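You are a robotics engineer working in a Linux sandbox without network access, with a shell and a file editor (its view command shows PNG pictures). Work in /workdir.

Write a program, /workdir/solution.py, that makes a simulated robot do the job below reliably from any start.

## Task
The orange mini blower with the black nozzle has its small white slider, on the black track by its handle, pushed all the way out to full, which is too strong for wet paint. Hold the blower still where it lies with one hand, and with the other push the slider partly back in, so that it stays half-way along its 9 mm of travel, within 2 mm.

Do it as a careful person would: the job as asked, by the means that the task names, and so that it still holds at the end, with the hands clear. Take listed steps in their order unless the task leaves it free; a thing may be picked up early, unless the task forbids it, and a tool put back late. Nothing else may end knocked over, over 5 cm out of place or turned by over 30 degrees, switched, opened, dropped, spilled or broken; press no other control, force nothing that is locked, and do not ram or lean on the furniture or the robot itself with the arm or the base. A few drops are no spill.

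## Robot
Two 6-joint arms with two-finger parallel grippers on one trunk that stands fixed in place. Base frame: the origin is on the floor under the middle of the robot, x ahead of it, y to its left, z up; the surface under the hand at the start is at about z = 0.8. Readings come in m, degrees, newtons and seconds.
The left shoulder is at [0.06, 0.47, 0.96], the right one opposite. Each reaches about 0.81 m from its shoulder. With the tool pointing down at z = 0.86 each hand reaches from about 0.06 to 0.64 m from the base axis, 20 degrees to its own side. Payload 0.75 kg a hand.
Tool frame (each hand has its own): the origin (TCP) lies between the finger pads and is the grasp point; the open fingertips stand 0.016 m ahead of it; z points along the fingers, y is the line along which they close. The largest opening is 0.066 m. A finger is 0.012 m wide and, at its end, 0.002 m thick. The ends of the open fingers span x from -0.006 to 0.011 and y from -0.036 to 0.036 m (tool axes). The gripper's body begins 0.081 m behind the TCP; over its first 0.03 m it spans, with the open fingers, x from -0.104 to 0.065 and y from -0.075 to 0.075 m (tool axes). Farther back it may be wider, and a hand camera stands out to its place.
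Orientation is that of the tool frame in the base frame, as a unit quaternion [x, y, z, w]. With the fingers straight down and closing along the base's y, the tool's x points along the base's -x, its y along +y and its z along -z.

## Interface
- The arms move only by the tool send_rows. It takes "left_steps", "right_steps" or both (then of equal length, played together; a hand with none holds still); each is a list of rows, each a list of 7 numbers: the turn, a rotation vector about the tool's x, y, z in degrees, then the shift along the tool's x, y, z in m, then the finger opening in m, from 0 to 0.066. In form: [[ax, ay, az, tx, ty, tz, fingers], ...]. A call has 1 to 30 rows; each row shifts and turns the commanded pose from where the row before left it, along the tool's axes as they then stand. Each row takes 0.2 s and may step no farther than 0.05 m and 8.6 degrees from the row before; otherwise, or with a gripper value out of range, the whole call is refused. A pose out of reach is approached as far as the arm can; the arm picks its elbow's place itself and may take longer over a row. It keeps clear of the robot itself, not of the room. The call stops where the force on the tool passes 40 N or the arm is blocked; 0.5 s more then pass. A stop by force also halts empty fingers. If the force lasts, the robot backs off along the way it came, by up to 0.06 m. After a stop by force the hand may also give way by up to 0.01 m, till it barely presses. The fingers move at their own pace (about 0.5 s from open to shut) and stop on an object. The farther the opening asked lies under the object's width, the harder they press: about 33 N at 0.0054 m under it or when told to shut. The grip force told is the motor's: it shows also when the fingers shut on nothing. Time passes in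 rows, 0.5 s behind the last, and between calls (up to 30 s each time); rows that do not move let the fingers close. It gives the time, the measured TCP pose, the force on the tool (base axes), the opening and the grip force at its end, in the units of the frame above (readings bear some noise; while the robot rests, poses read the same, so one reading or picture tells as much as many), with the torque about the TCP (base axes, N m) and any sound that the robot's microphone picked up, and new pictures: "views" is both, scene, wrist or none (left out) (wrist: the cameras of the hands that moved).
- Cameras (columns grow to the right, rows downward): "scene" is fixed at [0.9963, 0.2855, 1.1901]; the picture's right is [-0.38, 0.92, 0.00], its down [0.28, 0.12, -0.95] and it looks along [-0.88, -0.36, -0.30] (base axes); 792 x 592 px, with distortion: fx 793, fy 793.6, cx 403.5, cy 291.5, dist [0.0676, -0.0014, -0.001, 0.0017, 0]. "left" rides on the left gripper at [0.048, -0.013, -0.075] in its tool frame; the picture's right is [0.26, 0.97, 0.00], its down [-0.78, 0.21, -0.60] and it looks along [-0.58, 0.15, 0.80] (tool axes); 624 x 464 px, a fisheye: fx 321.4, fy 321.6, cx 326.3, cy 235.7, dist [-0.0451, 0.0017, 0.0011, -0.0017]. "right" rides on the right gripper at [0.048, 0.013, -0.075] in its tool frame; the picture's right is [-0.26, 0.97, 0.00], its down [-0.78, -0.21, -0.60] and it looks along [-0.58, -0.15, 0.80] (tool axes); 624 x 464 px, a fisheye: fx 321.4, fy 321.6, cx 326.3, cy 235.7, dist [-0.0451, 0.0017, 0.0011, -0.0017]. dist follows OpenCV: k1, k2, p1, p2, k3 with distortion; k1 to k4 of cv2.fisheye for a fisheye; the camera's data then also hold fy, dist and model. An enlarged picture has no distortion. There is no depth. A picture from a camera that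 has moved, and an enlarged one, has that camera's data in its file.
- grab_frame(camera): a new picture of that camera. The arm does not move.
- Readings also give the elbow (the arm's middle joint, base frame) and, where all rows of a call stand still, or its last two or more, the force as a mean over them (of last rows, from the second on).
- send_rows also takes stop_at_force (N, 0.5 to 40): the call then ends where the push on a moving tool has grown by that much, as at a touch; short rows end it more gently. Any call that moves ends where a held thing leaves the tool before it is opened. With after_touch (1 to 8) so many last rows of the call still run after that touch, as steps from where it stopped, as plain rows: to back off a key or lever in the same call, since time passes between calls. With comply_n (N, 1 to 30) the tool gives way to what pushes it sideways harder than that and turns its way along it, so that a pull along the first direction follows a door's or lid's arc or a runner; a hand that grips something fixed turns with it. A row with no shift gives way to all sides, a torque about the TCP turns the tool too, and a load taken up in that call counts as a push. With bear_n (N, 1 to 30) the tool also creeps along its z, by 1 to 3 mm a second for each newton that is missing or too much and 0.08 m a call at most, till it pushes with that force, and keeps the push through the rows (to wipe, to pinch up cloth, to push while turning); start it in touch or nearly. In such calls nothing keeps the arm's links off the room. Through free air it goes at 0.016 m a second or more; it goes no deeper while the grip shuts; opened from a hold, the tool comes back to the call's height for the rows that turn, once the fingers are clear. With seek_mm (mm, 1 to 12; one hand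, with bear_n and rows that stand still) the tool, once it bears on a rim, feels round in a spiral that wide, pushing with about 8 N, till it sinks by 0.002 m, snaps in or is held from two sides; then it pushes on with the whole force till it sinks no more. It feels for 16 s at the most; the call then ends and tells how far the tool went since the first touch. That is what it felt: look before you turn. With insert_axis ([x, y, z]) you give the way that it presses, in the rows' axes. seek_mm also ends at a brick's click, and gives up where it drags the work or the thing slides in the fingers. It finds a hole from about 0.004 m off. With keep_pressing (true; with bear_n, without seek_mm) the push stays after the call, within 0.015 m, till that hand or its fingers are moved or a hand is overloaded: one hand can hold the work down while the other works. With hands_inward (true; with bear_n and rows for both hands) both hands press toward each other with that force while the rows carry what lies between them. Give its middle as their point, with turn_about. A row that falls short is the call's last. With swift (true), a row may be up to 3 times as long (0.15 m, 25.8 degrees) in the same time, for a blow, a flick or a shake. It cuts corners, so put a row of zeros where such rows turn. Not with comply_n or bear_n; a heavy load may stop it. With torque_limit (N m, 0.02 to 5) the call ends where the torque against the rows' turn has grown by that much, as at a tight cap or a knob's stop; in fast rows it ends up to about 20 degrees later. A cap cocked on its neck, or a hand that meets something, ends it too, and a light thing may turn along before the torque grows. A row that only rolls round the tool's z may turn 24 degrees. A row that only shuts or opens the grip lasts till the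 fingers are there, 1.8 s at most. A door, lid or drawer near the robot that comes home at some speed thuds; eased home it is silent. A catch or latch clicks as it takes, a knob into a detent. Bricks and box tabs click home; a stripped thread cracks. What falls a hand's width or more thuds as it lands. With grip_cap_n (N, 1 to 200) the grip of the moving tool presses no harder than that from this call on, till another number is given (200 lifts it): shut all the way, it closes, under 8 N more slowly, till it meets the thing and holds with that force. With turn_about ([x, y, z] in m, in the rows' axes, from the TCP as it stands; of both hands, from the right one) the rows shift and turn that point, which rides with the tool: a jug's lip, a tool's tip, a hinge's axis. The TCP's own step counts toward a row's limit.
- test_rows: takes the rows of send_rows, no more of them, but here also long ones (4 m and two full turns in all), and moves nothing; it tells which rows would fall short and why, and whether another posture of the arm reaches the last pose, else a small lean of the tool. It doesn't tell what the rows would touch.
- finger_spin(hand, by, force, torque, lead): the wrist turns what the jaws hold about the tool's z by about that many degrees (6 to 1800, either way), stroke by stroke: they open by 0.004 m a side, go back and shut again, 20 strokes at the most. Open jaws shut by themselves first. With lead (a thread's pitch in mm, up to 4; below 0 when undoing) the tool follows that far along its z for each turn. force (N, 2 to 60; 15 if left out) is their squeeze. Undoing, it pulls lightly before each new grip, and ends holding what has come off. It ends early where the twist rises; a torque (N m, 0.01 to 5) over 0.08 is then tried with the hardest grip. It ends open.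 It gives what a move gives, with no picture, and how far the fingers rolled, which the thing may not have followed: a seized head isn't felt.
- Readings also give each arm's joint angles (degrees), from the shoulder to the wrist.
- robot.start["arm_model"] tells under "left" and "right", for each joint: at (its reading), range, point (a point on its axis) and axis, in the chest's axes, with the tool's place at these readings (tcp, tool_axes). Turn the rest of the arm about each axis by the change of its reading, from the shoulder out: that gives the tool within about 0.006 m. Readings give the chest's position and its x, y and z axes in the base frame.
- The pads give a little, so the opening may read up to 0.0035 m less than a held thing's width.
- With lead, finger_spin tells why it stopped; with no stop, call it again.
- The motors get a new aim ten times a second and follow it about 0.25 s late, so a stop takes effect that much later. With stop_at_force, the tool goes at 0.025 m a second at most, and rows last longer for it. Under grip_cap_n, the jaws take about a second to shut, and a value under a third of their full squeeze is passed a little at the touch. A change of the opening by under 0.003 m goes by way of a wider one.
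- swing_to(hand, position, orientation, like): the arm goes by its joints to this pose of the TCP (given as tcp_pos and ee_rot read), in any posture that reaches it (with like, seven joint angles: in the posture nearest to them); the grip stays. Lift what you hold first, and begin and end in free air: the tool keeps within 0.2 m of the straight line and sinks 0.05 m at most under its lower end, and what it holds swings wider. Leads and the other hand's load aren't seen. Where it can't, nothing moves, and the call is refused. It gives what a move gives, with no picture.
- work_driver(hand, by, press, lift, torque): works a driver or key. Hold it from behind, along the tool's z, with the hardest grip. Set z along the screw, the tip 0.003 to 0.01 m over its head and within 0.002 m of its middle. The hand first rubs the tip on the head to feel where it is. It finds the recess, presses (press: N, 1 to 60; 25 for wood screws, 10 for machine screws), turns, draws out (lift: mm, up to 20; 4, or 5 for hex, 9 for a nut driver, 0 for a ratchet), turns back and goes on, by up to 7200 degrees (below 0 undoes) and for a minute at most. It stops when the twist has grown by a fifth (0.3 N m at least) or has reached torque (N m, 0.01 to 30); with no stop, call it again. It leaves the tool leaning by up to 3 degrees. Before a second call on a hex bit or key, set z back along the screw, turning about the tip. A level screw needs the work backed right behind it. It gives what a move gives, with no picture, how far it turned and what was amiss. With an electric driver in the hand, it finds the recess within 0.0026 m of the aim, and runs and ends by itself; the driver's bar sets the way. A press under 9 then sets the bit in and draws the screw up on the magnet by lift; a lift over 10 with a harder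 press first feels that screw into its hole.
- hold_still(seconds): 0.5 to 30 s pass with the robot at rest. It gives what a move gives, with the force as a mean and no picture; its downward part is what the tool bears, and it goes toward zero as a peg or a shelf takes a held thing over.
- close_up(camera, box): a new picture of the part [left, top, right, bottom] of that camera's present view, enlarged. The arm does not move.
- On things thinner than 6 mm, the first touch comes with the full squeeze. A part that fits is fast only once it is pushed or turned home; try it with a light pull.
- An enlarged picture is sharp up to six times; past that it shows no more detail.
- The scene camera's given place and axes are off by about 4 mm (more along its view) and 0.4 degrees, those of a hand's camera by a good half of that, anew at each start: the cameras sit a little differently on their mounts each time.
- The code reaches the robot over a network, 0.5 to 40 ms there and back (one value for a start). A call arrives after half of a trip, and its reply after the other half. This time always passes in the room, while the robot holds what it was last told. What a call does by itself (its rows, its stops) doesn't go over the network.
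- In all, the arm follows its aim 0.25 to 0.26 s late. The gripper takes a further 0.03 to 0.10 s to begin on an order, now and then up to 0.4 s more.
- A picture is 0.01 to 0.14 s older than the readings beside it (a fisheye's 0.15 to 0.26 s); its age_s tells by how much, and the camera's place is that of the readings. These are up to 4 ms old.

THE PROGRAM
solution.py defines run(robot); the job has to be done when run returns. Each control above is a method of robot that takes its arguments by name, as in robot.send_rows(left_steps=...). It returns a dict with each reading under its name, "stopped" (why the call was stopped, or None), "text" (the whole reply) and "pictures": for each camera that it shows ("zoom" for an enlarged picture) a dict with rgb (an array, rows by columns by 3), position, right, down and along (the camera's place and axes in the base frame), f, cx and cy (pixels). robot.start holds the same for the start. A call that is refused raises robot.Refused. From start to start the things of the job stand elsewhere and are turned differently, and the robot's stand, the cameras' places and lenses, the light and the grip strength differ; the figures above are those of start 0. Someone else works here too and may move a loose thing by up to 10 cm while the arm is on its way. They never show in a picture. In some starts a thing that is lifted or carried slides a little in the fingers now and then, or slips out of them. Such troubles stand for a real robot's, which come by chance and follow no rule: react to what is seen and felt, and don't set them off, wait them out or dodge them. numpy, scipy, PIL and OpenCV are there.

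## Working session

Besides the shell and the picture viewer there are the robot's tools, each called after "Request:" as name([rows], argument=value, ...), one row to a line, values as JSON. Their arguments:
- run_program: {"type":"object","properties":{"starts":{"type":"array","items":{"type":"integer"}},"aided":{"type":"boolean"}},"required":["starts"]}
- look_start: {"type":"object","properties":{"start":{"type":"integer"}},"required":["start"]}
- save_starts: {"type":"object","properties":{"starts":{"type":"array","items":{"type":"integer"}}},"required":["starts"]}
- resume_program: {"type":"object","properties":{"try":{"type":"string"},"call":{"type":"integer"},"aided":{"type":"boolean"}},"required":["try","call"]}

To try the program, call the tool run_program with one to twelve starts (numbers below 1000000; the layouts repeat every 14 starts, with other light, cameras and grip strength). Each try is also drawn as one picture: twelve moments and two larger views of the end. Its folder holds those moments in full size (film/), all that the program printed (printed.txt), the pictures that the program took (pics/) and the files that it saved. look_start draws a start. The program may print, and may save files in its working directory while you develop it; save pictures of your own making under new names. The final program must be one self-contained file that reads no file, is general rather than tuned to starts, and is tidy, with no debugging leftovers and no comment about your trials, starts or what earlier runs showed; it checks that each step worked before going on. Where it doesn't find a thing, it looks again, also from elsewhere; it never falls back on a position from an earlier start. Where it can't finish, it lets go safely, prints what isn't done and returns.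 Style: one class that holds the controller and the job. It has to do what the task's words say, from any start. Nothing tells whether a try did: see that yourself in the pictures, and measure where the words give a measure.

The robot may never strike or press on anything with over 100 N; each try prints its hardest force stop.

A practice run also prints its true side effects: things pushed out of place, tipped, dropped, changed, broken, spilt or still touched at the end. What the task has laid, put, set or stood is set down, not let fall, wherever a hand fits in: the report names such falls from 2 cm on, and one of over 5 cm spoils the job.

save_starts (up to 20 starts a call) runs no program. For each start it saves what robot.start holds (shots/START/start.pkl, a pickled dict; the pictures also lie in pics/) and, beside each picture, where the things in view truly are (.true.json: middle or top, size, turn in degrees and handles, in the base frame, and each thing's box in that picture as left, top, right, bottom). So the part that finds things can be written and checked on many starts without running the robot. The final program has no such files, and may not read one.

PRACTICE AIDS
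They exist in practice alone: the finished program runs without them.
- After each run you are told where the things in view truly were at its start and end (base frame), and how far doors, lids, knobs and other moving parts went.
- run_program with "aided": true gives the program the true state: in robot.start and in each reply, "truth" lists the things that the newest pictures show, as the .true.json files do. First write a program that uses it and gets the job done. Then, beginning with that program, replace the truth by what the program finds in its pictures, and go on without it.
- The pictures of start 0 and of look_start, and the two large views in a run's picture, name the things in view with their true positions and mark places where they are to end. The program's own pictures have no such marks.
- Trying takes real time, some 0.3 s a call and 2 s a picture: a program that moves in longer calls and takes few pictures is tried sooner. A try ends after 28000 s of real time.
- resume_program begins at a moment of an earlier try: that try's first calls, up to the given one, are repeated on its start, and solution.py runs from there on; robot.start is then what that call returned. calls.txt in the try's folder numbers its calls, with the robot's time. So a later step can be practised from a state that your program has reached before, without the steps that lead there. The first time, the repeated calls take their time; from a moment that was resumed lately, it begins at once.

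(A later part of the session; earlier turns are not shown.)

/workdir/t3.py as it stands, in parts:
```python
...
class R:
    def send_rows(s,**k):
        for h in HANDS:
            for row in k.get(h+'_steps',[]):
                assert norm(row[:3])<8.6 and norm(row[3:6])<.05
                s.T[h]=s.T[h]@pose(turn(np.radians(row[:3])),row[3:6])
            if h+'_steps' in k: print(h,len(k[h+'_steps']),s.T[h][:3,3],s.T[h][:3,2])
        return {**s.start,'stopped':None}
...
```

```bash
cd /workdir && cat runs/019_start618/calls.txt | cut -c1-260 | tail -60; ls runs/019_start618 runs/019_start618/pics
```

```text
27 33.3 s close_up
28 34.5 s send_rows
29 34.5 s close_up
30 35.6 s send_rows
31 37.8 s send_rows
32 39.5 s send_rows
33 39.5 s close_up
34 40.6 s send_rows
35 43.8 s send_rows
36 43.8 s grab_frame
37 44.0 s close_up
38 46.6 s send_rows
39 46.6 s close_up
40 48.4 s send_rows
41 48.4 s close_up
42 49.8 s send_rows
43 49.8 s close_up
44 51.2 s send_rows
45 51.2 s close_up
46 52.4 s send_rows
47 52.4 s close_up
48 53.6 s send_rows
49 53.6 s close_up
50 54.8 s send_rows
51 54.8 s close_up
52 56.0 s send_rows
53 56.0 s close_up
54 57.2 s send_rows
55 57.2 s close_up
56 58.4 s send_rows
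57 58.5 s close_up
58 59.6 s send_rows
59 59.6 s close_up
60 60.8 s send_rows
61 60.8 s close_up
62 62.0 s send_rows
63 62.0 s close_up
64 63.2 s send_rows
65 63.2 s close_up
66 64.4 s send_rows
67 64.5 s close_up
68 65.6 s send_rows
69 65.7 s close_up
70 67.4 s send_rows
71 71.0 s send_rows
72 74.3 s send_rows
73 75.9 s send_rows
74 77.0 s send_rows
75 78.1 s send_rows
76 80.5 s send_rows
77 84.0 s send_rows
78 86.9 s send_rows
79 86.9 s grab_frame
80 87.2 s close_up
81 89.7 s send_rows
82 89.8 s grab_frame
83 90.0 s close_up
84 92.6 s send_rows
85 92.6 s grab_frame
86 92.8 s close_up
runs/019_start618:
calls.txt
film
film.png
pics
printed.txt
solution.py

runs/019_start618/pics:
000_left.json
000_left.png
000_right.json
000_right.png
000_scene.json
000_scene.png
003_scene.json
003_scene.png
004_zoom.json
004_zoom.png
006_zoom.json
006_zoom.png
009_left.json
009_left.png
010_zoom.json
010_zoom.png
012_zoom.json
012_zoom.png
015_right.json
015_right.png
016_zoom.json
016_zoom.png
022_right.json
022_right.png
023_zoom.json
023_zoom.png
025_zoom.json
025_zoom.png
028_zoom.json
028_zoom.png
030_zoom.json
030_zoom.png
032_zoom.json
032_zoom.png
034_zoom.json
034_zoom.png
039_zoom.json
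039_zoom.png
043_left.json
043_left.png
044_zoom.json
044_zoom.png
047_zoom.json
047_zoom.png
049_zoom.json
049_zoom.png
051_zoom.json
051_zoom.png
053_zoom.json
053_zoom.png
056_zoom.json
056_zoom.png
058_zoom.json
058_zoom.png
060_zoom.json
060_zoom.png
062_zoom.json
062_zoom.png
064_zoom.json
064_zoom.png
067_zoom.json
067_zoom.png
069_zoom.json
069_zoom.png
071_zoom.json
071_zoom.png
073_zoom.json
073_zoom.png
075_zoom.json
075_zoom.png
078_zoom.json
078_zoom.png
080_zoom.json
080_zoom.png
093_scene.json
093_scene.png
094_zoom.json
094_zoom.png
096_left.json
096_left.png
097_zoom.json
097_zoom.png
100_right.json
100_right.png
101_zoom.json
101_zoom.png
```

```bash
cd /workdir && sed -n 333,712p core.py
```

```text
        reach = max(3, int(reach_mm * MM * pixels_per_metre(picture, view)))
        miss, clarity = find_edges(picture, project(picture, place(view, points)), normals, colours, reach)
        rates = edge_rates(picture, view, points, normals)
        rates = np.c_[np.cross(points, rates), rates]
        so_far = inv(guess) @ view
        pull, step = prior @ np.r_[turn_of(so_far), so_far[:3, 3]], np.zeros(6)
        for slack in reach / np.array([2, 3, 5, 5]):
            weighted = rates.T * clarity / (1 + ((miss - rates @ step) / slack) ** 2) / (3 * slack) ** 2
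            step = np.linalg.solve(weighted @ rates + prior, weighted @ miss - pull)
        view = view @ pose(turn(step[:3]), step[3:])
    confirmed = (clarity > 0.1) & (np.abs(miss - rates @ step) < np.maximum(1.2, 0.7 * MM * norm(rates[:, 3:], axis=1)))
    return Fit(view, confirmed.mean(), confirmed.sum() * spacing)


def track_blower(picture, view):
    """The best of the fits that begin at and round the expected view."""
    fits = []
    for shift in [np.zeros(3), *ring(7 * MM, 0, 6)]:
        fits.append(fit_blower(picture, view @ pose(shift=shift)))
        if fits[-1].share > 0.85:
            break
    return max(fits, key=lambda fit: fit.share)


def convincing(fit):
    return fit.share > 0.62 and fit.length > 0.17


def read_slider(picture, view, guess):
    """How far out the slider stands, or None if the picture doesn't show it."""
    along = np.eye(3)[:1]
    for _ in range(2):
        edge = outline(picture, view, [slider_at(guess)], BODY, 0.5 * MM)
        if len(edge[0]) < 25:
            return None
        shift = best_shift(picture, view, edge, (np.arange(-MM, TRAVEL + MM, 0.2 * MM) - guess)[:, None] * along)
        shift, confirmed = refine_shift(picture, view, edge, shift, along)
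        guess += shift[0]
    telling = np.abs(edge_rates(picture, view, *edge[:2])[:, 0])
    return guess if np.average(confirmed, weights=telling) > 0.4 else None


def search_blower(picture):
    """Seeks the blower anywhere on the table and turned any way."""
    camera = camera_pose(picture)
    cell, half, slack, level = 2.5 * MM, 72, 22, TABLE_Z + 0.025
    ground = np.stack(np.meshgrid(np.arange(-0.1, 1.0, cell), np.arange(-0.9, 0.9, cell), [level]), -1)[:, :, 0]
    pixels = project(picture, place(inv(camera), ground.reshape(-1, 3))).reshape(*ground.shape[:2], 2)
    r, g, b = sample(cv2.blur(np.asarray(picture["rgb"], np.float32), (3, 3)), pixels).transpose(2, 0, 1)
    seen = in_picture(picture, pixels)
    orange = seen & (r - g > 0.3 * (r + g + 30)) & (g - b > 0.04 * r)
    _, _, stats, middles = cv2.connectedComponentsWithStats(cv2.dilate(orange.astype(np.uint8), np.ones((3, 3))))
    best = Fit(None, 0.0, 0.0)
    for blob in 1 + np.argsort(-stats[1:, cv2.CC_STAT_AREA])[:4]:
        column, row = middles[blob].astype(int)
        area = np.s_[row - half - slack:row + half + slack + 1, column - half - slack:column + half + slack + 1]
        if stats[blob, cv2.CC_STAT_AREA] < 150 or orange[area].shape != (2 * (half + slack) + 1,) * 2:
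            continue
        light = np.percentile(r[area][orange[area]], 70)
        kinds = np.select([~seen[area], orange[area], r[area] < 0.4 * light, b[area] > 0.8 * r[area]], [4, 0, 1, 2], 3)
        votes = np.float32([[1, -1, -1], [-0.3, 0.5, 0], [-0.5, -0.3, 3], [-0.7, -0.5, -1], [0, 0, 0]])[kinds]
        guesses = []
        for yaw in np.radians(range(0, 360, 10)):
            blower = pose(turn(yaw * UP), [*ground[row, column, :2], TABLE_Z])
            match = cv2.matchTemplate(votes, shadow(blower, camera[:3, 3], level, cell, half), cv2.TM_CCORR)
            _, score, _, spot = cv2.minMaxLoc(match)
            blower[:2, 3] += (np.array(spot) - slack) * cell
            guesses.append((score, inv(camera) @ blower))
        for _, view in sorted(guesses, key=lambda guess: -guess[0])[:4]:
            best = max(best, fit_blower(picture, view), key=lambda fit: (convincing(fit), fit.share))
            if convincing(best) and best.share > 0.8:
                return best
    return best


def shadow(blower, eye, level, cell, half):
    """The blower's colours as cast from the eye on a level plane, in a square of cells round its origin."""
    image = np.zeros((2 * half + 1, 2 * half + 1, 3), np.float32)
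    drum, grille, *rest = (moved(part, blower) for part in [*BODY, slider_at(TRAVEL)])
    for part in [*sorted([drum, *rest], key=lambda one: -norm(one.points.mean(0) - eye)), grille]:
        cast = eye + (part.points - eye) * (level - eye[2]) / np.minimum(part.points[:, 2:] - eye[2], -MM)
        cells = np.round((cast[:, :2] - blower[:2, 3]) / cell + half).astype(np.int32)
        cv2.fillConvexPoly(image, cv2.convexHull(cells), np.eye(3)[part.colour].tolist())
    return image


def lying_pose(sighting):
    """The blower's pose in the base frame, flat on the table."""
    seen = camera_pose(sighting.picture) @ sighting.view
    return pose(turn(np.arctan2(seen[1, 0], seen[0, 0]) * UP), [*seen[:2, 3], TABLE_Z])


def bare_table(picture, view):
    """The pixels that show the blower, the table's colour as it is round the blower, or only specks and leads."""
    light = np.log(cv2.medianBlur(np.asarray(picture["rgb"], np.uint8), 5) + np.float32(6))
    tint = light @ np.float32([[1, 0, 0], [-1, -1, 0.17], [0, 1, 0]])
    around = project(picture, place(view, np.vstack([ring(radius, 0) for radius in (0.09, 0.11, 0.13)])))
    bare = np.uint8(norm(tint - np.median(sample(tint, around[None])[0], axis=0), axis=2) < 0.19)
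    for part in [*BODY, SLIDER_SWEEP]:
        cv2.fillConvexPoly(bare, cv2.convexHull(np.int32(project(picture, place(view, part.points)))), 1)
    speck = 2 * int(7 * MM * pixels_per_metre(picture, view)) + 1
    bare = cv2.morphologyEx(bare, cv2.MORPH_OPEN, np.ones((5, 5)))
    return cv2.morphologyEx(bare, cv2.MORPH_CLOSE, cv2.getStructuringElement(cv2.MORPH_ELLIPSE, (speck, speck)))


def find_clutter(sightings):
    """The low places round the blower (in its frame) where things may stand: no camera sees the table through them."""
    places = np.moveaxis(np.mgrid[-0.27:0.25:0.007, -0.25:0.27:0.007, 0.008:0.09:0.007], 0, -1)
    hidden = np.ones(places.shape[:3], bool)
    for picture, view, _ in sightings:
        pixels = project(picture, place(view, places[hidden]))
        free = in_picture(picture, pixels)
        columns, rows = pixels[free].round().astype(int).T
        free[free] = bare_table(picture, view)[rows, columns]
        hidden[hidden] = ~free
    lumps, _ = ndimage.label(hidden)
    return KDTree(places[hidden & np.isin(lumps, lumps[places[..., 2] < 0.045])])


# ---------------------------------------------------------------- arms

def wrist_of(arm, tool):
    return tool[..., :3, 3] - arm.hand * tool[..., :3, 2]


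def arm_angles(arm, wrist):
    """The heading, the upper arm's slope and the elbow's bend that bring the wrist there."""
    x, y, z = np.moveaxis(wrist - arm.shoulder, -1, 0)
    span = np.sqrt(x * x + y * y + z * z)
    upper, fore = (np.arccos(np.clip((a * a + span * span - b * b) / (2 * a * span), -1, 1))
                   for a, b in ((arm.upper, arm.fore), (arm.fore, arm.upper)))
    return np.stack([np.arctan2(y, x), np.arcsin(z / span) + upper, upper + fore], axis=-1)


def link_frame(heading, slope):
    return Rotation.from_euler("ZY", np.stack([heading, np.pi / 2 - slope], axis=-1))


def joints_of(arm, tool):
    """Heading, shoulder, elbow, forearm roll, wrist bend and wrist roll for one or many tool poses."""
    angles = arm_angles(arm, wrist_of(arm, tool))
    fore = link_frame(angles[..., 0], angles[..., 1] - angles[..., 2])
    return np.concatenate([angles, (fore.inv() * Rotation.from_matrix(tool[..., :3, :3])).as_euler("ZYZ")], axis=-1)


def tool_of(arm, joints):
    upper, fore = link_frame(joints[0], joints[1]), link_frame(joints[0], joints[1] - joints[2])
    tool = fore * Rotation.from_euler("ZYZ", joints[3:])
    return pose(tool.as_matrix(),
                arm.shoulder + upper.apply(arm.upper * UP) + fore.apply(arm.fore * UP) + tool.apply(arm.hand * UP))


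def arm_balls(arm, tool, opening):
    """Balls round fingers, hand and forearm, in the base frame."""
    wrist = wrist_of(arm, tool)
    heading, upper, elbow = arm_angles(arm, wrist)
    along = np.r_[np.cos(upper - elbow) * np.array([np.cos(heading), np.sin(heading)]), np.sin(upper - elbow)]
    forearm = [[*(wrist - back * along), 0.036] for back in (0.045, 0.09, 0.135, 0.18)]
    return np.vstack([hand_balls(tool, opening), forearm])


def parked(arm, roll):
    """The tool pointing down, high above the table and near its own shoulder."""
    heading, upper, elbow = arm_angles(arm, arm.shoulder + [0.25, -0.22 * np.sign(arm.shoulder[1]), 0.25])
    return tool_of(arm, [heading, upper, elbow, 0, np.pi / 2 + upper - elbow, roll])


def facing(arm, spot):
    """The parked hand turned so that its camera sees a spot of the table between the fingertips."""
    wrist = wrist_of(arm, parked(arm, 0))
    x, y, z = unit([*spot, TABLE_Z] - wrist)
    frame = link_frame(np.arctan2(y, x), np.arcsin(z) - np.radians(10))
    return pose(frame.as_matrix(), wrist + frame.apply(arm.hand * UP))


def swing_path(arm, start, end, count):
    """Tool poses with the wrist on a straight line and its joints turning evenly."""
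    wrists = np.linspace(wrist_of(arm, start), wrist_of(arm, end), count + 1)[1:]
    turns = np.linspace(joints_of(arm, start)[3:], joints_of(arm, end)[3:], count + 1)[1:]
    return [tool_of(arm, joints) for joints in np.c_[arm_angles(arm, wrists), turns]]


# ---------------------------------------------------------------- stances

def backed_off(tool, distance):
    """The pose on the way to or from a stance: back along the fingers and somewhat upward."""
    return pose(tool[:3, :3], tool[:3, 3] + distance * unit(0.3 * UP - tool[:3, 2]))


def first_look(tool):
    """The pose from which a hand bound for this stance has the whole drum in its picture."""
    above = backed_off(tool, LOOK_FROM)
    return above @ pose(shift=[max(0, inv(above)[0, 3] - 0.02), 0, 0])


def closing_way(tool):
    """The way that the finger behind the slider closes."""
    return -np.sign(tool[0, 1]) * tool[:3, 1]


def imprint(tool, opening, setting):
    """Where points of that finger would meet the slider's back (y and z from its middle), and after how long a run."""
    way = closing_way(tool)
    edges = [np.linspace(*finger_section(z, np.sign(tool[0, 1]), opening)[:2], 21) for z in (TIP_Z, TIP_Z - 0.01)]
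    face = place(tool, np.linspace(*edges, 21).reshape(-1, 3)) - SLIDER_SHUT
    runs = (SLIDER_HALF[0] + setting - face[:, 0]) / way[0]
    return face[:, 1:] + runs[:, None] * way[1:], runs


def free_run(tool, opening, setting, margin):
    """How far the finger closes till it meets a slider that is larger by the margin; infinite if it passes by."""
    marks, runs = imprint(tool, opening, setting)
    return runs[(np.abs(marks) < SLIDER_HALF[1:] + margin).all(1)].min(initial=np.inf)


def slider_miss(tool, setting):
    """How far the open finger is off along its way and where it would meet the slider, and the correction."""
    way = closing_way(tool)
    marks, runs = imprint(tool, FULLY_OPEN, setting)
    marks -= way[1:] / way[0] * MM
    low = marks[:, 1] < marks[:, 1].min() + 3 * MM
    miss = np.array([runs[low].min() - STANDOFF, -marks[low, 0].mean(), SLIDER_HALF[2] - BITE - marks[:, 1].min()])
    return miss, miss[0] * way + [0, *miss[1:]]


def push_stances(setting):
    """Ways to stand behind the slider, the cheaper the straighter they push and the better they show it."""
    stances = []
    for skew, rise, lean, side in product(range(-20, 41, 10), range(0, 41, 4), range(-56, 57, 8), (1, -1)):
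        way, down = Rotation.from_euler("ZYX", [-skew, rise, lean], degrees=True).apply([[-1, 0, 0], [0, 0, -1]])
        tool = pose(np.column_stack([np.cross(-side * way, down), -side * way, down]))
        tool[:3, 3] = slider_miss(tool, setting)[1]
        early, late = (free_run(tool, FULLY_OPEN, GOAL, margin) for margin in (MM, -MM))
        if np.isinf(late):
            continue
        swept = np.vstack([finger_balls(FULLY_OPEN), finger_balls(FULLY_OPEN - 2 * late)])
        room = clearance_from(BODY[0], placed_balls(tool, swept))
        tip = np.vstack([finger_section(TIP_Z, side, FULLY_OPEN - 2 * run) for run in np.linspace(0, late, 6)])
        over_track = clearance_from(BODY[3], np.c_[place(tool, tip), np.zeros(len(tip))])
        sight = np.degrees(np.arcsin(unit(place(tool, CAMERA_BALL[:3]) - SLIDER_SHUT)[2]))
        if room > 4 * MM and over_track > 0 and clearance_from(HULL, placed_balls(tool, HAND_BALLS)) > 0.015:
            cost = (skew / 30) ** 2 + excess(rise, 10, 12) + (lean / 45) ** 2 + excess(late - early, MM, MM)
            cost += lack(room, 9 * MM, 4 * MM) + lack(over_track, 1.5 * MM, MM) + lack(sight, 35, 7)
            stances.append(Stance(tool, FULLY_OPEN, cost))
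    return stances


def hold_stances():
    """Ways to stand astride the nozzle, the cheaper the more upright and the nearer to the drum."""
    stances = []
    for x, roll, lean, side in product((-0.055, -0.068, -0.081), range(-56, 57, 8), range(-40, 57, 8), (1, -1)):
        across, down = Rotation.from_euler("XY", [roll, -lean], degrees=True).apply([[0, side, 0], [0, 0, -1]])
        tool = pose(np.column_stack([np.cross(across, down), across, down]))
        depth = np.interp(abs(roll), [0, 56], [9 * MM, 5 * MM])
        tool[:3, 3] = [x, NOZZLE_Y, NOZZLE_Z] - place(tool, [3 * MM, 0, TIP_Z - depth])
        for play in np.arange(13, 4, -1) * MM:
            opening = 2 * (nozzle_radius(x + 8 * MM) + play)
            if min(place(tool, finger_section(TIP_Z, s, opening))[:, 2].min() for s in (1, -1)) > 4.5 * MM:
                break
        room = clearance_from(BODY[0], placed_balls(tool, finger_balls(opening)))
        if room > 6 * MM and clearance_from(HULL, placed_balls(tool, HAND_BALLS)) > 0.015:
            cost = (roll / 35) ** 2 + (lean / 45) ** 2 + lack(play, 9 * MM, 4 * MM) + excess(-x, 0.055, 0.03)
            stances.append(Stance(tool, opening, cost + lack(room, 12 * MM, 6 * MM)))
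    return stances


def crowding(stance, clutter):
    """What it costs that the hand comes near other things or the table, in its stance or on the way down."""
    balls = np.vstack([hand_balls(backed_off(stance.pose, way), stance.opening) for way in (0, 0.025, 0.05)])
    room = (clutter.query(balls[:, :3], distance_upper_bound=0.07)[0] - balls[:, 3]).min()
    body = placed_balls(stance.pose, HAND_BALLS)
    return lack(max(room, -5 * MM), 0.025, 0.009) + lack((body[:, 2] - body[:, 3]).min(), 0.05, 0.008)


def alike(one, other):
    step = inv(one) @ other
    return np.trace(step[:3, :3]) > 1 + 2 * np.cos(np.radians(22)) and norm(step[:3, 3]) < 0.03


def rank_stances(arm, blower, stances):
    """The stances that the arm reaches, the easiest first, and the balls round the arm in each (blower's frame)."""
    tools = blower @ np.array([stance.pose for stance in stances])
    spare = arm.upper + arm.fore - norm(wrist_of(arm, tools) - arm.shoulder, axis=1)
    twist, bend, roll = np.abs(np.degrees(joints_of(arm, tools)[:, 3:])).T
    costs = ([stance.cost for stance in stances] + lack(spare, 0.05, 0.018) + excess(twist, 60, 30)
             + lack(bend, 35, 12) + excess(bend, 105, 8) + excess(roll, 145, 12))
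    reached = (spare > 0.008) & (twist < 120) & (bend > 14) & (bend < 120) & (roll < 165) & (costs < 30)
    ranked = [i for i in np.argsort(costs) if reached[i]][:400]
    balls = [placed_balls(inv(blower), arm_balls(arm, tools[i], stances[i].opening)) for i in ranked]
    return costs[ranked], [stances[i] for i in ranked], np.float32(balls)


def way_in(arm, blower, stance):
    """Balls round the arm (blower's frame) on its way from the parking place to its first look."""
    look = blower @ first_look(stance.pose)
    path = swing_path(arm, parked(arm, joints_of(arm, look)[5]), look, 8)
    return placed_balls(inv(blower), np.vstack([arm_balls(arm, tool, stance.opening) for tool in path[2:]]))


def best_pair(holder, pusher):
    """The cheapest stances that leave room between the arms, as (cost, hold, push).

    `holder` and `pusher` each give an arm, the blower's pose as that arm has it, and the stances to choose from.
    """
    push_costs, pushes, push_balls = rank_stances(*pusher)
    best, ways = (np.inf, None, None), {}
    for hold_cost, hold, balls in zip(*rank_stances(*holder)):
        count = np.searchsorted(push_costs, best[0] - hold_cost)
        if count == 0:
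            break
        room = clearance(push_balls[:count], balls)
        costs = np.where(room > 0.012, hold_cost + push_costs[:count] + lack(room, 0.04, 0.011), np.inf)
        for i in np.argsort(costs):
            if costs[i] >= best[0]:
                break
            if i not in ways:
                ways[i] = way_in(*pusher[:2], pushes[i])
            passing = clearance(ways[i], balls)
            cost = costs[i] + lack(passing, 0.06, 0.015)
            if passing > 0.03 and cost < best[0]:
                best = (cost, hold, pushes[i])
    return best


# ---------------------------------------------------------------- the job

class SliderJob:
    """Moves the arms, watches the blower and does the job. A step that goes wrong raises RuntimeError."""

    def __init__(self, robot):
        self.robot = robot
        self.readings = robot.start
        self.arms = {hand: self.measure_arm(hand) for hand in HANDS}
        self.command = {hand: self.tool(hand) for hand in HANDS}
        self.opening = dict.fromkeys(HANDS, FULLY_OPEN)
        self.lenses = robot.start["pictures"]
        self.mount = {hand: inv(camera_pose(self.lenses[hand])) @ self.tool(hand) for hand in HANDS}
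        self.calibrated = set()
        self.blower = None  # its pose in the base frame
        self.blower_for = {}  # the same as each arm's readings have it
        self.setting = TRAVEL
        self.holds, self.pushes = [], []
        self.holder, self.pusher = HANDS
        self.stance = {}
        self.at_blower = {}  # for each hand that is near the blower, its last known pose in the blower's frame
        self.failures = []  # the stances (base frame) in which something went wrong

    # ------------------------------------------------------------ moving

    def measure_arm(self, hand):
        model = self.robot.start["arm_model"][hand]
        chest = pose(np.transpose(self.readings["chest axes"]), self.readings["chest position"])
        points = place(chest, [*(model["point"][joint] for joint in (1, 3, 5)), model["tcp"]])
        return Arm(points[0], *norm(np.diff(points, axis=0), axis=1))

    def tool(self, hand):
        return pose(Rotation.from_quat(self.readings[f"{hand}_ee_rot"]).as_matrix(), self.readings[f"{hand}_tcp_pos"])

    def width(self, hand):
        return self.readings[f"{hand}_opening"]

    def joints(self, hand):
        return joints_of(self.arms[hand], self.tool(hand))

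    def lead(self, hand):
        """How far each joint's command is ahead of its reading."""
        return joints_of(self.arms[hand], self.command[hand]) - self.joints(hand)

    def rows_to(self, hand, joints):
        """Rows that take the commanded pose on to these joint angles."""
        step = inv(self.command[hand]) @ tool_of(self.arms[hand], joints)
        self.command[hand] = self.command[hand] @ step
        count = int(max(norm(step[:3, 3]) / 0.045, np.degrees(norm(turn_of(step))) / 8)) + 1
        swing, shift = turn_of(step) / count, step[:3, 3] / count
        return [[*np.degrees(swing), *turn(-i * swing) @ shift, self.opening[hand]] for i in range(count)]

    def send(self, hand, rows, **options):
        """Plays the rows and lets the hand come to rest."""
        rows = np.array(rows + [[0] * 6 + [self.opening[hand]]] * 2, float).tolist()
        for first in range(0, len(rows), 30):
```

View /workdir/runs/019_start618/film.png

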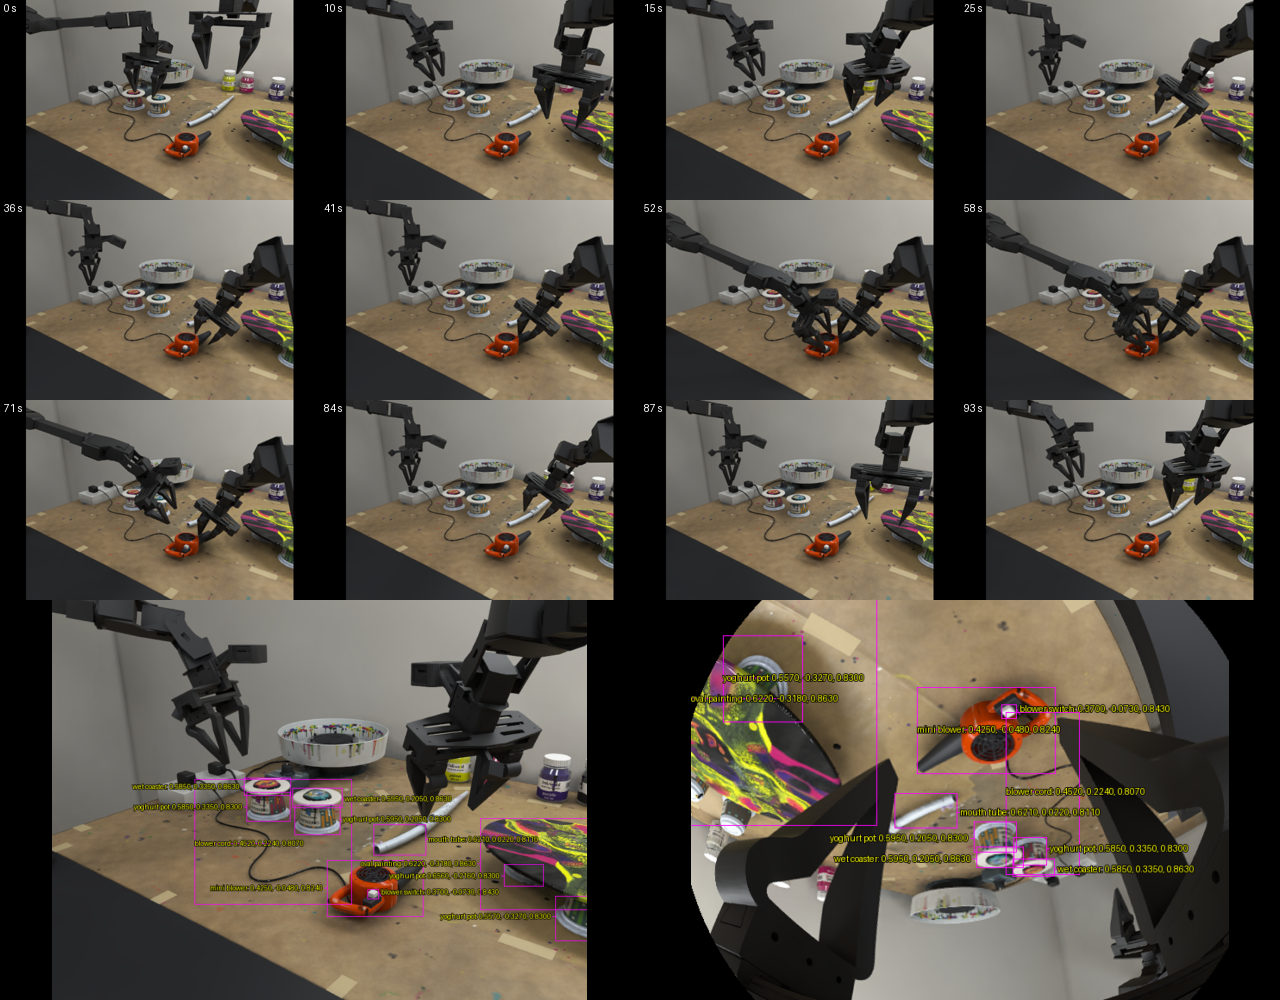

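```bash
cd /workdir && cp core.py core_v3.py && cat dev.py && cat core.py dev.py > solution.py
```

```text
# ---- development logging
import pickle,time
_L=[];_F=[];_J=[];_S=[]
def _log(*a): _L.append(' '.join(str(x) for x in a))
_tb=track_blower
def _plain(p): return {**{k:v for k,v in p.items() if k!='cues'},'covers':[tuple(c) for c in p['covers']]}
def track_blower(picture,view):
    f=_tb(picture,view);_F.append((_plain(picture),view,tuple(f)));return f
_rs=read_slider
def read_slider(p,v,g):
    s=_rs(p,v,g);_log('   slider',s and round(s*1000,2));return s
_r=lambda v:np.round(np.array(v)*1000,1)
_e=lambda T:np.round(Rotation.from_matrix(T[:3,:3]).as_euler('ZYX',degrees=True),1)
np.set_printoptions(suppress=True)
class Dev(SliderJob):
    def look(s,hand):
        exp=inv(s.blower_for[hand])@s.tool(hand)
        try: out=super().look(hand)
        except RuntimeError: _log('LOOKFAIL',len(_F)-1,_F[-1][2][1:]);raise
        now=s.at_blower[hand];m=(s.nozzle_miss(now) if hand==s.holder else slider_miss(now,s.setting))[0];f=Fit(*_F[-1][2])
        tip=min([x*MM for x in np.arange(0,20,.1) if free_run(now,s.width(hand),x*MM,0)<0] or [.099])
        _log(f"{s.readings['time_s']:5.1f} #{len(_F)-1} {hand[0]} miss",_r(m),f'jump {norm(exp[:3,3]-now[:3,3])*1000:.1f} q {f.share:.2f} {f.length:.2f} g',_r([s.opening[hand],s.width(hand)]),s.readings[hand+'_finger_force'],'B',_e(s.blower_for[hand]),*(('H',_r(s.tool(s.holder)[:3,3]),'tip',_r(tip)) if hand==s.pusher else ('H',_r(s.tool(hand)[:3,3]))))
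        return out
    def follow(s,hand,path):
        arm=s.arms[hand];j=lambda T:np.degrees(joints_of(arm,T));a0,c0,q0=j(s.tool(hand)),j(s.command[hand]),j(s.tool(hand))
        super().follow(hand,path);a,c,q=j(path[-1]),j(s.command[hand]),j(s.tool(hand))
        _J.append((hand,s.readings['time_s'],len(_L),a-a0,c-c0,q-q0,c-q,q,s.readings[hand+'_force']))
    def send(s,hand,rows,**k):
        import sys
        j=lambda T:np.degrees(joints_of(s.arms[hand],T));t0=s.tool(hand);r0=np.array(s.readings[hand+'_joint angles'])
        super().send(hand,rows,**k);f=sys._getframe(1);name=f.f_code.co_name if f.f_code.co_name!='send' else f.f_back.f_code.co_name
        _S.append((hand,name,hand in s.at_blower,hand==s.holder,(s.tool(hand)-t0)[:3,3]*1000,j(s.tool(hand))-j(t0),j(s.command[hand])-j(s.tool(hand)),np.delete(np.array(s.readings[hand+'_joint angles'])-r0,2),s.readings[hand+'_force'],s.readings[hand+'_torque'],s.tool(hand),s.readings[hand+'_joint angles']))
    def search(s,c):
        n=len(_F);o=super().search(c);_log('search',c,bool(o),*((f'#{n} q {_F[-1][2][1]:.2f} {_F[-1][2][2]:.2f}',) if len(_F)>n else ()),*((_r(lying_pose(o)[:2,3]),_e(lying_pose(o))[0]) if o else ()));return o
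    def survey(s):
        o=super().survey()
        if not hasattr(s,'sv'): s.sv=1;pickle.dump([(_plain(x.picture),x.view,x.setting) for x in o],open('survey.pkl','wb'))
        return o
    def plan(s,*a):
        super().plan(*a);h=s.stance[s.holder];w=closing_way(s.stance[s.pusher].pose)
        _log(f'plan hold {s.holder} x{h.pose[0,3]*1000:.0f} roll{np.degrees(np.arcsin(abs(h.pose[2,1]))):.0f} g{h.opening*1000:.0f} skew{np.degrees(np.arctan2(w[1],-w[0])):.0f} rise{np.degrees(np.arcsin(w[2])):.0f} tilts',[round(np.degrees(np.arccos(-s.stance[k].pose[2,2]))) for k in(s.holder,s.pusher)])
    def calibrate(s,hand):
        m=s.mount[hand];super().calibrate(hand);_log('cal',hand,_r((inv(m)@s.mount[hand])[:3,3]))
def _dump():
    open('log.txt','w').write('\n'.join(_L)+'\n');pickle.dump(_F,open('fits.pkl','wb'));pickle.dump(_J,open('joints.pkl','wb'));pickle.dump(_S,open('sends.pkl','wb'))
def run(robot):
    try: Dev(robot).run()
    finally: _dump()
```

Request:
run_program(starts=[618], aided=false)

```text
start 618: the program ran to its end; ended at 95 s after 87 calls; force stops 0; side effects: none; picture: runs/020_start618/film.png
truly, at the start (base frame, m): mini blower middle [0.424, -0.047, 0.824], turned 177.0 degrees; blower switch middle [0.365, -0.072, 0.844], slid to 0.009 (shut 0.0, open 0.009); blower cord middle [0.452, 0.224, 0.807]; wet coaster middle [0.595, 0.205, 0.863], turned 110.0 degrees; yoghurt pot middle [0.595, 0.205, 0.83], turned 30.0 degrees; mouth tube middle [0.621, 0.022, 0.811], turned -86.0 degrees; wet coaster middle [0.585, 0.335, 0.863], turned 70.0 degrees; yoghurt pot middle [0.585, 0.335, 0.83], turned 30.0 degrees; yoghurt pot middle [0.557, -0.327, 0.83], turned 170.0 degrees; oval painting middle [0.622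, -0.318, 0.863], turned -105.0 degrees; yoghurt pot middle [0.656, -0.216, 0.83], turned -70.0 degrees
truly, at the end (base frame, m): mini blower middle [0.424, -0.046, 0.824], turned 179.0 degrees; blower switch middle [0.37, -0.073, 0.844], slid to 0.0046 (shut 0.0, open 0.009); blower cord middle [0.452, 0.224, 0.807]; wet coaster middle [0.595, 0.205, 0.863], turned 110.0 degrees; yoghurt pot middle [0.557, -0.327, 0.83], turned 170.0 degrees; yoghurt pot middle [0.595, 0.205, 0.83], turned 30.0 degrees; wet coaster middle [0.585, 0.335, 0.863], turned 70.0 degrees; oval painting middle [0.622, -0.318, 0.863], turned -105.0 degrees; yoghurt pot middle [0.585, 0.335, 0.83], turned 30.0 degrees; yoghurt pot middle [0.656, -0.216, 0.83], turned -70.0 degrees; mouth tube middle [0.621, 0.022, 0.811], turned -86.0 degrees
truly, parts that move: blower switch slides from 0 (shut) to 9 (open) mm: 9 at the start, 4.6 to 9 on the way, 4.6 at the end
Done: the slider is 4.6 mm out; half-way is 4.5 mm.
```

```bash
cd /workdir && cat runs/020_start618/log.txt | cut -c1-190 && cat > solution.py <<'EOF'
def run(robot):
    def show(tag, r):
        print(tag, r["time_s"], r["right_opening"], r["right_finger_force"], r["right_tcp_pos"], r.get("stopped"))
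    r = robot.start
    show("start", r)
    w = r["right_opening"]
    for widths in ([w] * 3, [w + 0.0035] * 3, [w + 0.009, w + 0.015, w + 0.02, w + 0.025, w + 0.025, w + 0.025]):
        r = robot.send_rows(right_steps=[[0] * 6 + [x] for x in widths])
        show(round(widths[-1] - w, 4), r)
EOF
```

```text
   slider 9.06
search scene True #0 q 0.93 0.61 [419.3 -47.4] 177.6
cal left [ 0.8  1.4 -0.4]
   slider 8.98
search left True #1 q 0.89 0.71 [421.2 -49.1] 175.3
cal right [0.4 1.9 1.9]
   slider 9.03
search right True #2 q 0.93 0.78 [418.  -48.2] 176.3
plan hold right x-71 roll24 g52 skew-20 rise16 tilts [24, 35]
   slider 8.78
search right True #3 q 0.95 0.86 [413.3 -44. ] 176.6
plan hold right x-71 roll24 g52 skew-20 rise16 tilts [24, 35]
 28.9 #4 r miss [ 0.5 -3.7 49.2] jump 1.6 q 0.90 0.47 g [52.4 52. ] 0.1 B [176.6  -0.5   0.4] H [482.8 -86.4 875.8]
 30.7 #5 r miss [ 0.6 -0.2 22.3] jump 0.9 q 0.88 0.44 g [52.4 52. ] 0.0 B [176.6  -0.4   0.4] H [482.7 -78.4 849.5]
 32.1 #6 r miss [-0.1 -1.   7.6] jump 0.4 q 0.90 0.46 g [52.4 52. ] 0.0 B [176.6  -0.4   0.4] H [482.  -71.7 836.6]
 33.5 #7 r miss [ 1.3 -0.7  1.1] jump 0.2 q 0.88 0.46 g [52.4 52. ] 0.0 B [176.6  -0.4   0.5] H [483.5 -69.4 830.3]
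 38.7 #8 r miss [3.7 0.2 1.2] jump 3.1 q 0.89 0.43 g [ 0.  23.5] 10.7 B [178.1   0.2  -0.1] H [485.9 -67.6 831.2]
   slider 9.09
search left True #9 q 0.90 0.69 [410.5 -56.6] 175.4
plan hold right x-75 roll24 g52 skew-20 rise16 tilts [24, 35]
 45.9 #10 l miss [ 19.   21.7 -52. ] jump 1.4 q 0.96 0.92 g [66. 66.] 0.1 B [175.4   3.1  -0.7] H [485.9 -67.5 830.7] tip 99.0
 47.7 #11 l miss [  5.8   9.6 -21.3] jump 1.9 q 0.94 0.91 g [66. 66.] 0.0 B [175.3   3.   -0.7] H [485.9 -67.5 830.7] tip 99.0
 49.1 #12 l miss [ 1.7  2.3 -8.5] jump 0.7 q 0.92 0.91 g [66. 66.] 0.1 B [175.4   3.   -0.7] H [485.7 -67.7 830.7] tip 99.0
 50.5 #13 l miss [-0.6 -0.8 -4.1] jump 0.3 q 0.92 0.92 g [66. 66.] 0.0 B [175.5   2.9  -0.7] H [485.6 -67.7 830.7] tip 12.5
 52.0 #14 l miss [-3.5 -2.8 -2.4] jump 0.5 q 0.94 0.93 g [66. 66.] 0.1 B [175.4   2.9  -0.7] H [485.6 -67.7 830.7] tip 9.9
 53.4 #15 l miss [-0.8 -0.3  1.7] jump 0.9 q 0.88 0.89 g [66.  65.8] 0.1 B [175.5   3.   -0.8] H [485.6 -67.6 830.7] tip 12.0
 54.6 #16 l miss [-0.4 -0.1  1.7] jump 0.8 q 0.87 0.87 g [66.  65.8] 0.1 B [175.4   3.1  -0.6] H [485.5 -67.5 830.8] tip 12.3
 55.9 #17 l miss [0.3 0.5 1.7] jump 0.2 q 0.87 0.89 g [66. 66.] 0.1 B [175.2   3.1  -0.4] H [485.5 -67.6 830.8] tip 13.0
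 57.1 #18 l miss [0.4 0.6 1.5] jump 0.3 q 0.88 0.90 g [66. 66.] 0.1 B [175.3   3.1  -0.5] H [485.5 -67.6 830.8] tip 13.2
 58.3 #19 l miss [ 0.4 -0.2  0.3] jump 0.5 q 0.89 0.88 g [66. 66.] 0.0 B [175.3   3.   -0.5] H [485.5 -67.6 830.7] tip 13.2
 59.5 #20 l miss [-1.1 -0.5  0.1] jump 0.6 q 0.90 0.89 g [66. 66.] 0.1 B [175.3   2.9  -0.5] H [485.5 -67.6 830.7] tip 11.9
   slider 9.1
 60.8 #21 l miss [-0.1  0.1  0.2] jump 0.2 q 0.88 0.87 g [60.8 61. ] 0.1 B [175.3   2.9  -0.5] H [485.5 -67.6 830.6] tip 10.4
   slider 9.08
 62.1 #22 l miss [ 0.4 -0.4 -0.3] jump 0.1 q 0.89 0.88 g [58.4 58. ] 0.0 B [175.3   2.8  -0.5] H [485.5 -67.7 830.6] tip 9.5
   slider 9.14
 63.3 #23 l miss [-0.1 -0.7 -0.4] jump 0.1 q 0.89 0.87 g [56.2 56.6] 0.1 B [175.3   2.8  -0.4] H [485.5 -67.7 830.6] tip 8.4
   slider 8.08
 64.5 #24 l miss [ 1.1 -0.4 -0.8] jump 0.1 q 0.90 0.88 g [54.1 54.5] 0.0 B [175.3   2.8  -0.4] H [485.5 -67.7 830.6] tip 7.5
   slider 7.64
 65.8 #25 l miss [ 1.4 -0.6 -1. ] jump 0.2 q 0.91 0.90 g [51.9 52.4] 0.3 B [175.3   2.8  -0.6] H [485.5 -67.7 830.5] tip 6.4
   slider 6.71
 67.0 #26 l miss [ 3.4  0.  -1.5] jump 0.3 q 0.89 0.88 g [49.8 49.5] 0.0 B [175.3   2.7  -0.4] H [485.5 -67.7 830.5] tip 5.9
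   slider 5.7
 68.7 #27 l miss [ 3.2  0.4 -1.7] jump 0.2 q 0.91 0.89 g [48.  48.5] 0.4 B [175.3   2.8  -0.4] H [485.5 -67.7 830.5] tip 4.4
   slider 4.71
   slider 4.62
search scene True #28 q 0.94 0.61 [418.8 -46.6] 179.1
   slider 4.6
search left True #29 q 0.90 0.72 [420.4 -48.3] 176.9
   slider 4.64
search right True #30 q 0.93 0.78 [417.8 -47.4] 177.9
```

Request:
resume_program(try="runs/019_start618", call=72, aided=false)

```text
start 618: the program ran to its end; ended at 80 s after 3 calls; force stops 0; side effects: none; picture: runs/021_start618/film.png
truly, at the start (base frame, m): mini blower middle [0.424, -0.047, 0.824], turned 177.0 degrees; blower switch middle [0.365, -0.072, 0.844], slid to 0.009 (shut 0.0, open 0.009); blower cord middle [0.452, 0.224, 0.807]; wet coaster middle [0.595, 0.205, 0.863], turned 110.0 degrees; yoghurt pot middle [0.595, 0.205, 0.83], turned 30.0 degrees; mouth tube middle [0.621, 0.022, 0.811], turned -86.0 degrees; wet coaster middle [0.585, 0.335, 0.863], turned 70.0 degrees; yoghurt pot middle [0.585, 0.335, 0.83], turned 30.0 degrees; yoghurt pot middle [0.557, -0.327, 0.83], turned 170.0 degrees; oval painting middle [0.622, -0.318, 0.863], turned -105.0 degrees; yoghurt pot middle [0.656, -0.216, 0.83], turned -70.0 degrees
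truly, at the end (base frame, m): mini blower middle [0.425, -0.047, 0.824], turned 178.0 degrees; blower switch middle [0.371, -0.073, 0.843], slid to 0.0043 (shut 0.0, open 0.009); mouth tube middle [0.621, 0.022, 0.811], turned -86.0 degrees; yoghurt pot middle [0.656, -0.216, 0.83], turned -70.0 degrees; blower cord middle [0.452, 0.224, 0.807]; yoghurt pot middle [0.557, -0.327, 0.83], turned 170.0 degrees; oval painting middle [0.622, -0.318, 0.863], turned -105.0 degrees; yoghurt pot middle [0.595, 0.205, 0.83], turned 30.0 degrees; wet coaster middle [0.595, 0.205, 0.863], turned 110.0 degrees; blow pipe middle [0.81, 0.018, 0.81], turned -86.0 degrees; wet coaster middle [0.585, 0.335, 0.863], turned 70.0 degrees; yoghurt pot middle [0.585, 0.335, 0.83], turned 30.0 degrees; blower plug middle [0.532, 0.54, 0.845], turned -90.0 degrees
truly, parts that move: blower switch slides from 0 (shut) to 9 (open) mm: 9 at the start, 4.3 to 9 on the way, 4.3 at the end
start 74.3 0.0239 11.0 [0.4836, -0.0685, 0.8277] None
0.0 76.7 0.0276 1.0 [0.4832, -0.0683, 0.8277] None
0.0035 78.2 0.0276 0.1 [0.4834, -0.0685, 0.8277] None
0.025 80.4 0.0485 0.1 [0.4836, -0.0687, 0.8277] None
```

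```bash
cd /workdir && cp core.py solution.py && cmp solution.py runs/019_start618/solution.py && echo same && python3 -c "
s=[20006,31011,47016,58013,69024,123456,234567,345678,456789,567890,678901,789012];print([x%14 for x in s])
s=[140000+14*731*i+i for i in range(12)];print(s,[x%14 for x in s])"
```

```text
same
[0, 1, 4, 11, 4, 4, 11, 4, 11, 8, 13, 0]
[140000, 150235, 160470, 170705, 180940, 191175, 201410, 211645, 221880, 232115, 242350, 252585] [0, 1, 2, 3, 4, 5, 6, 7, 8, 9, 10, 11]
```

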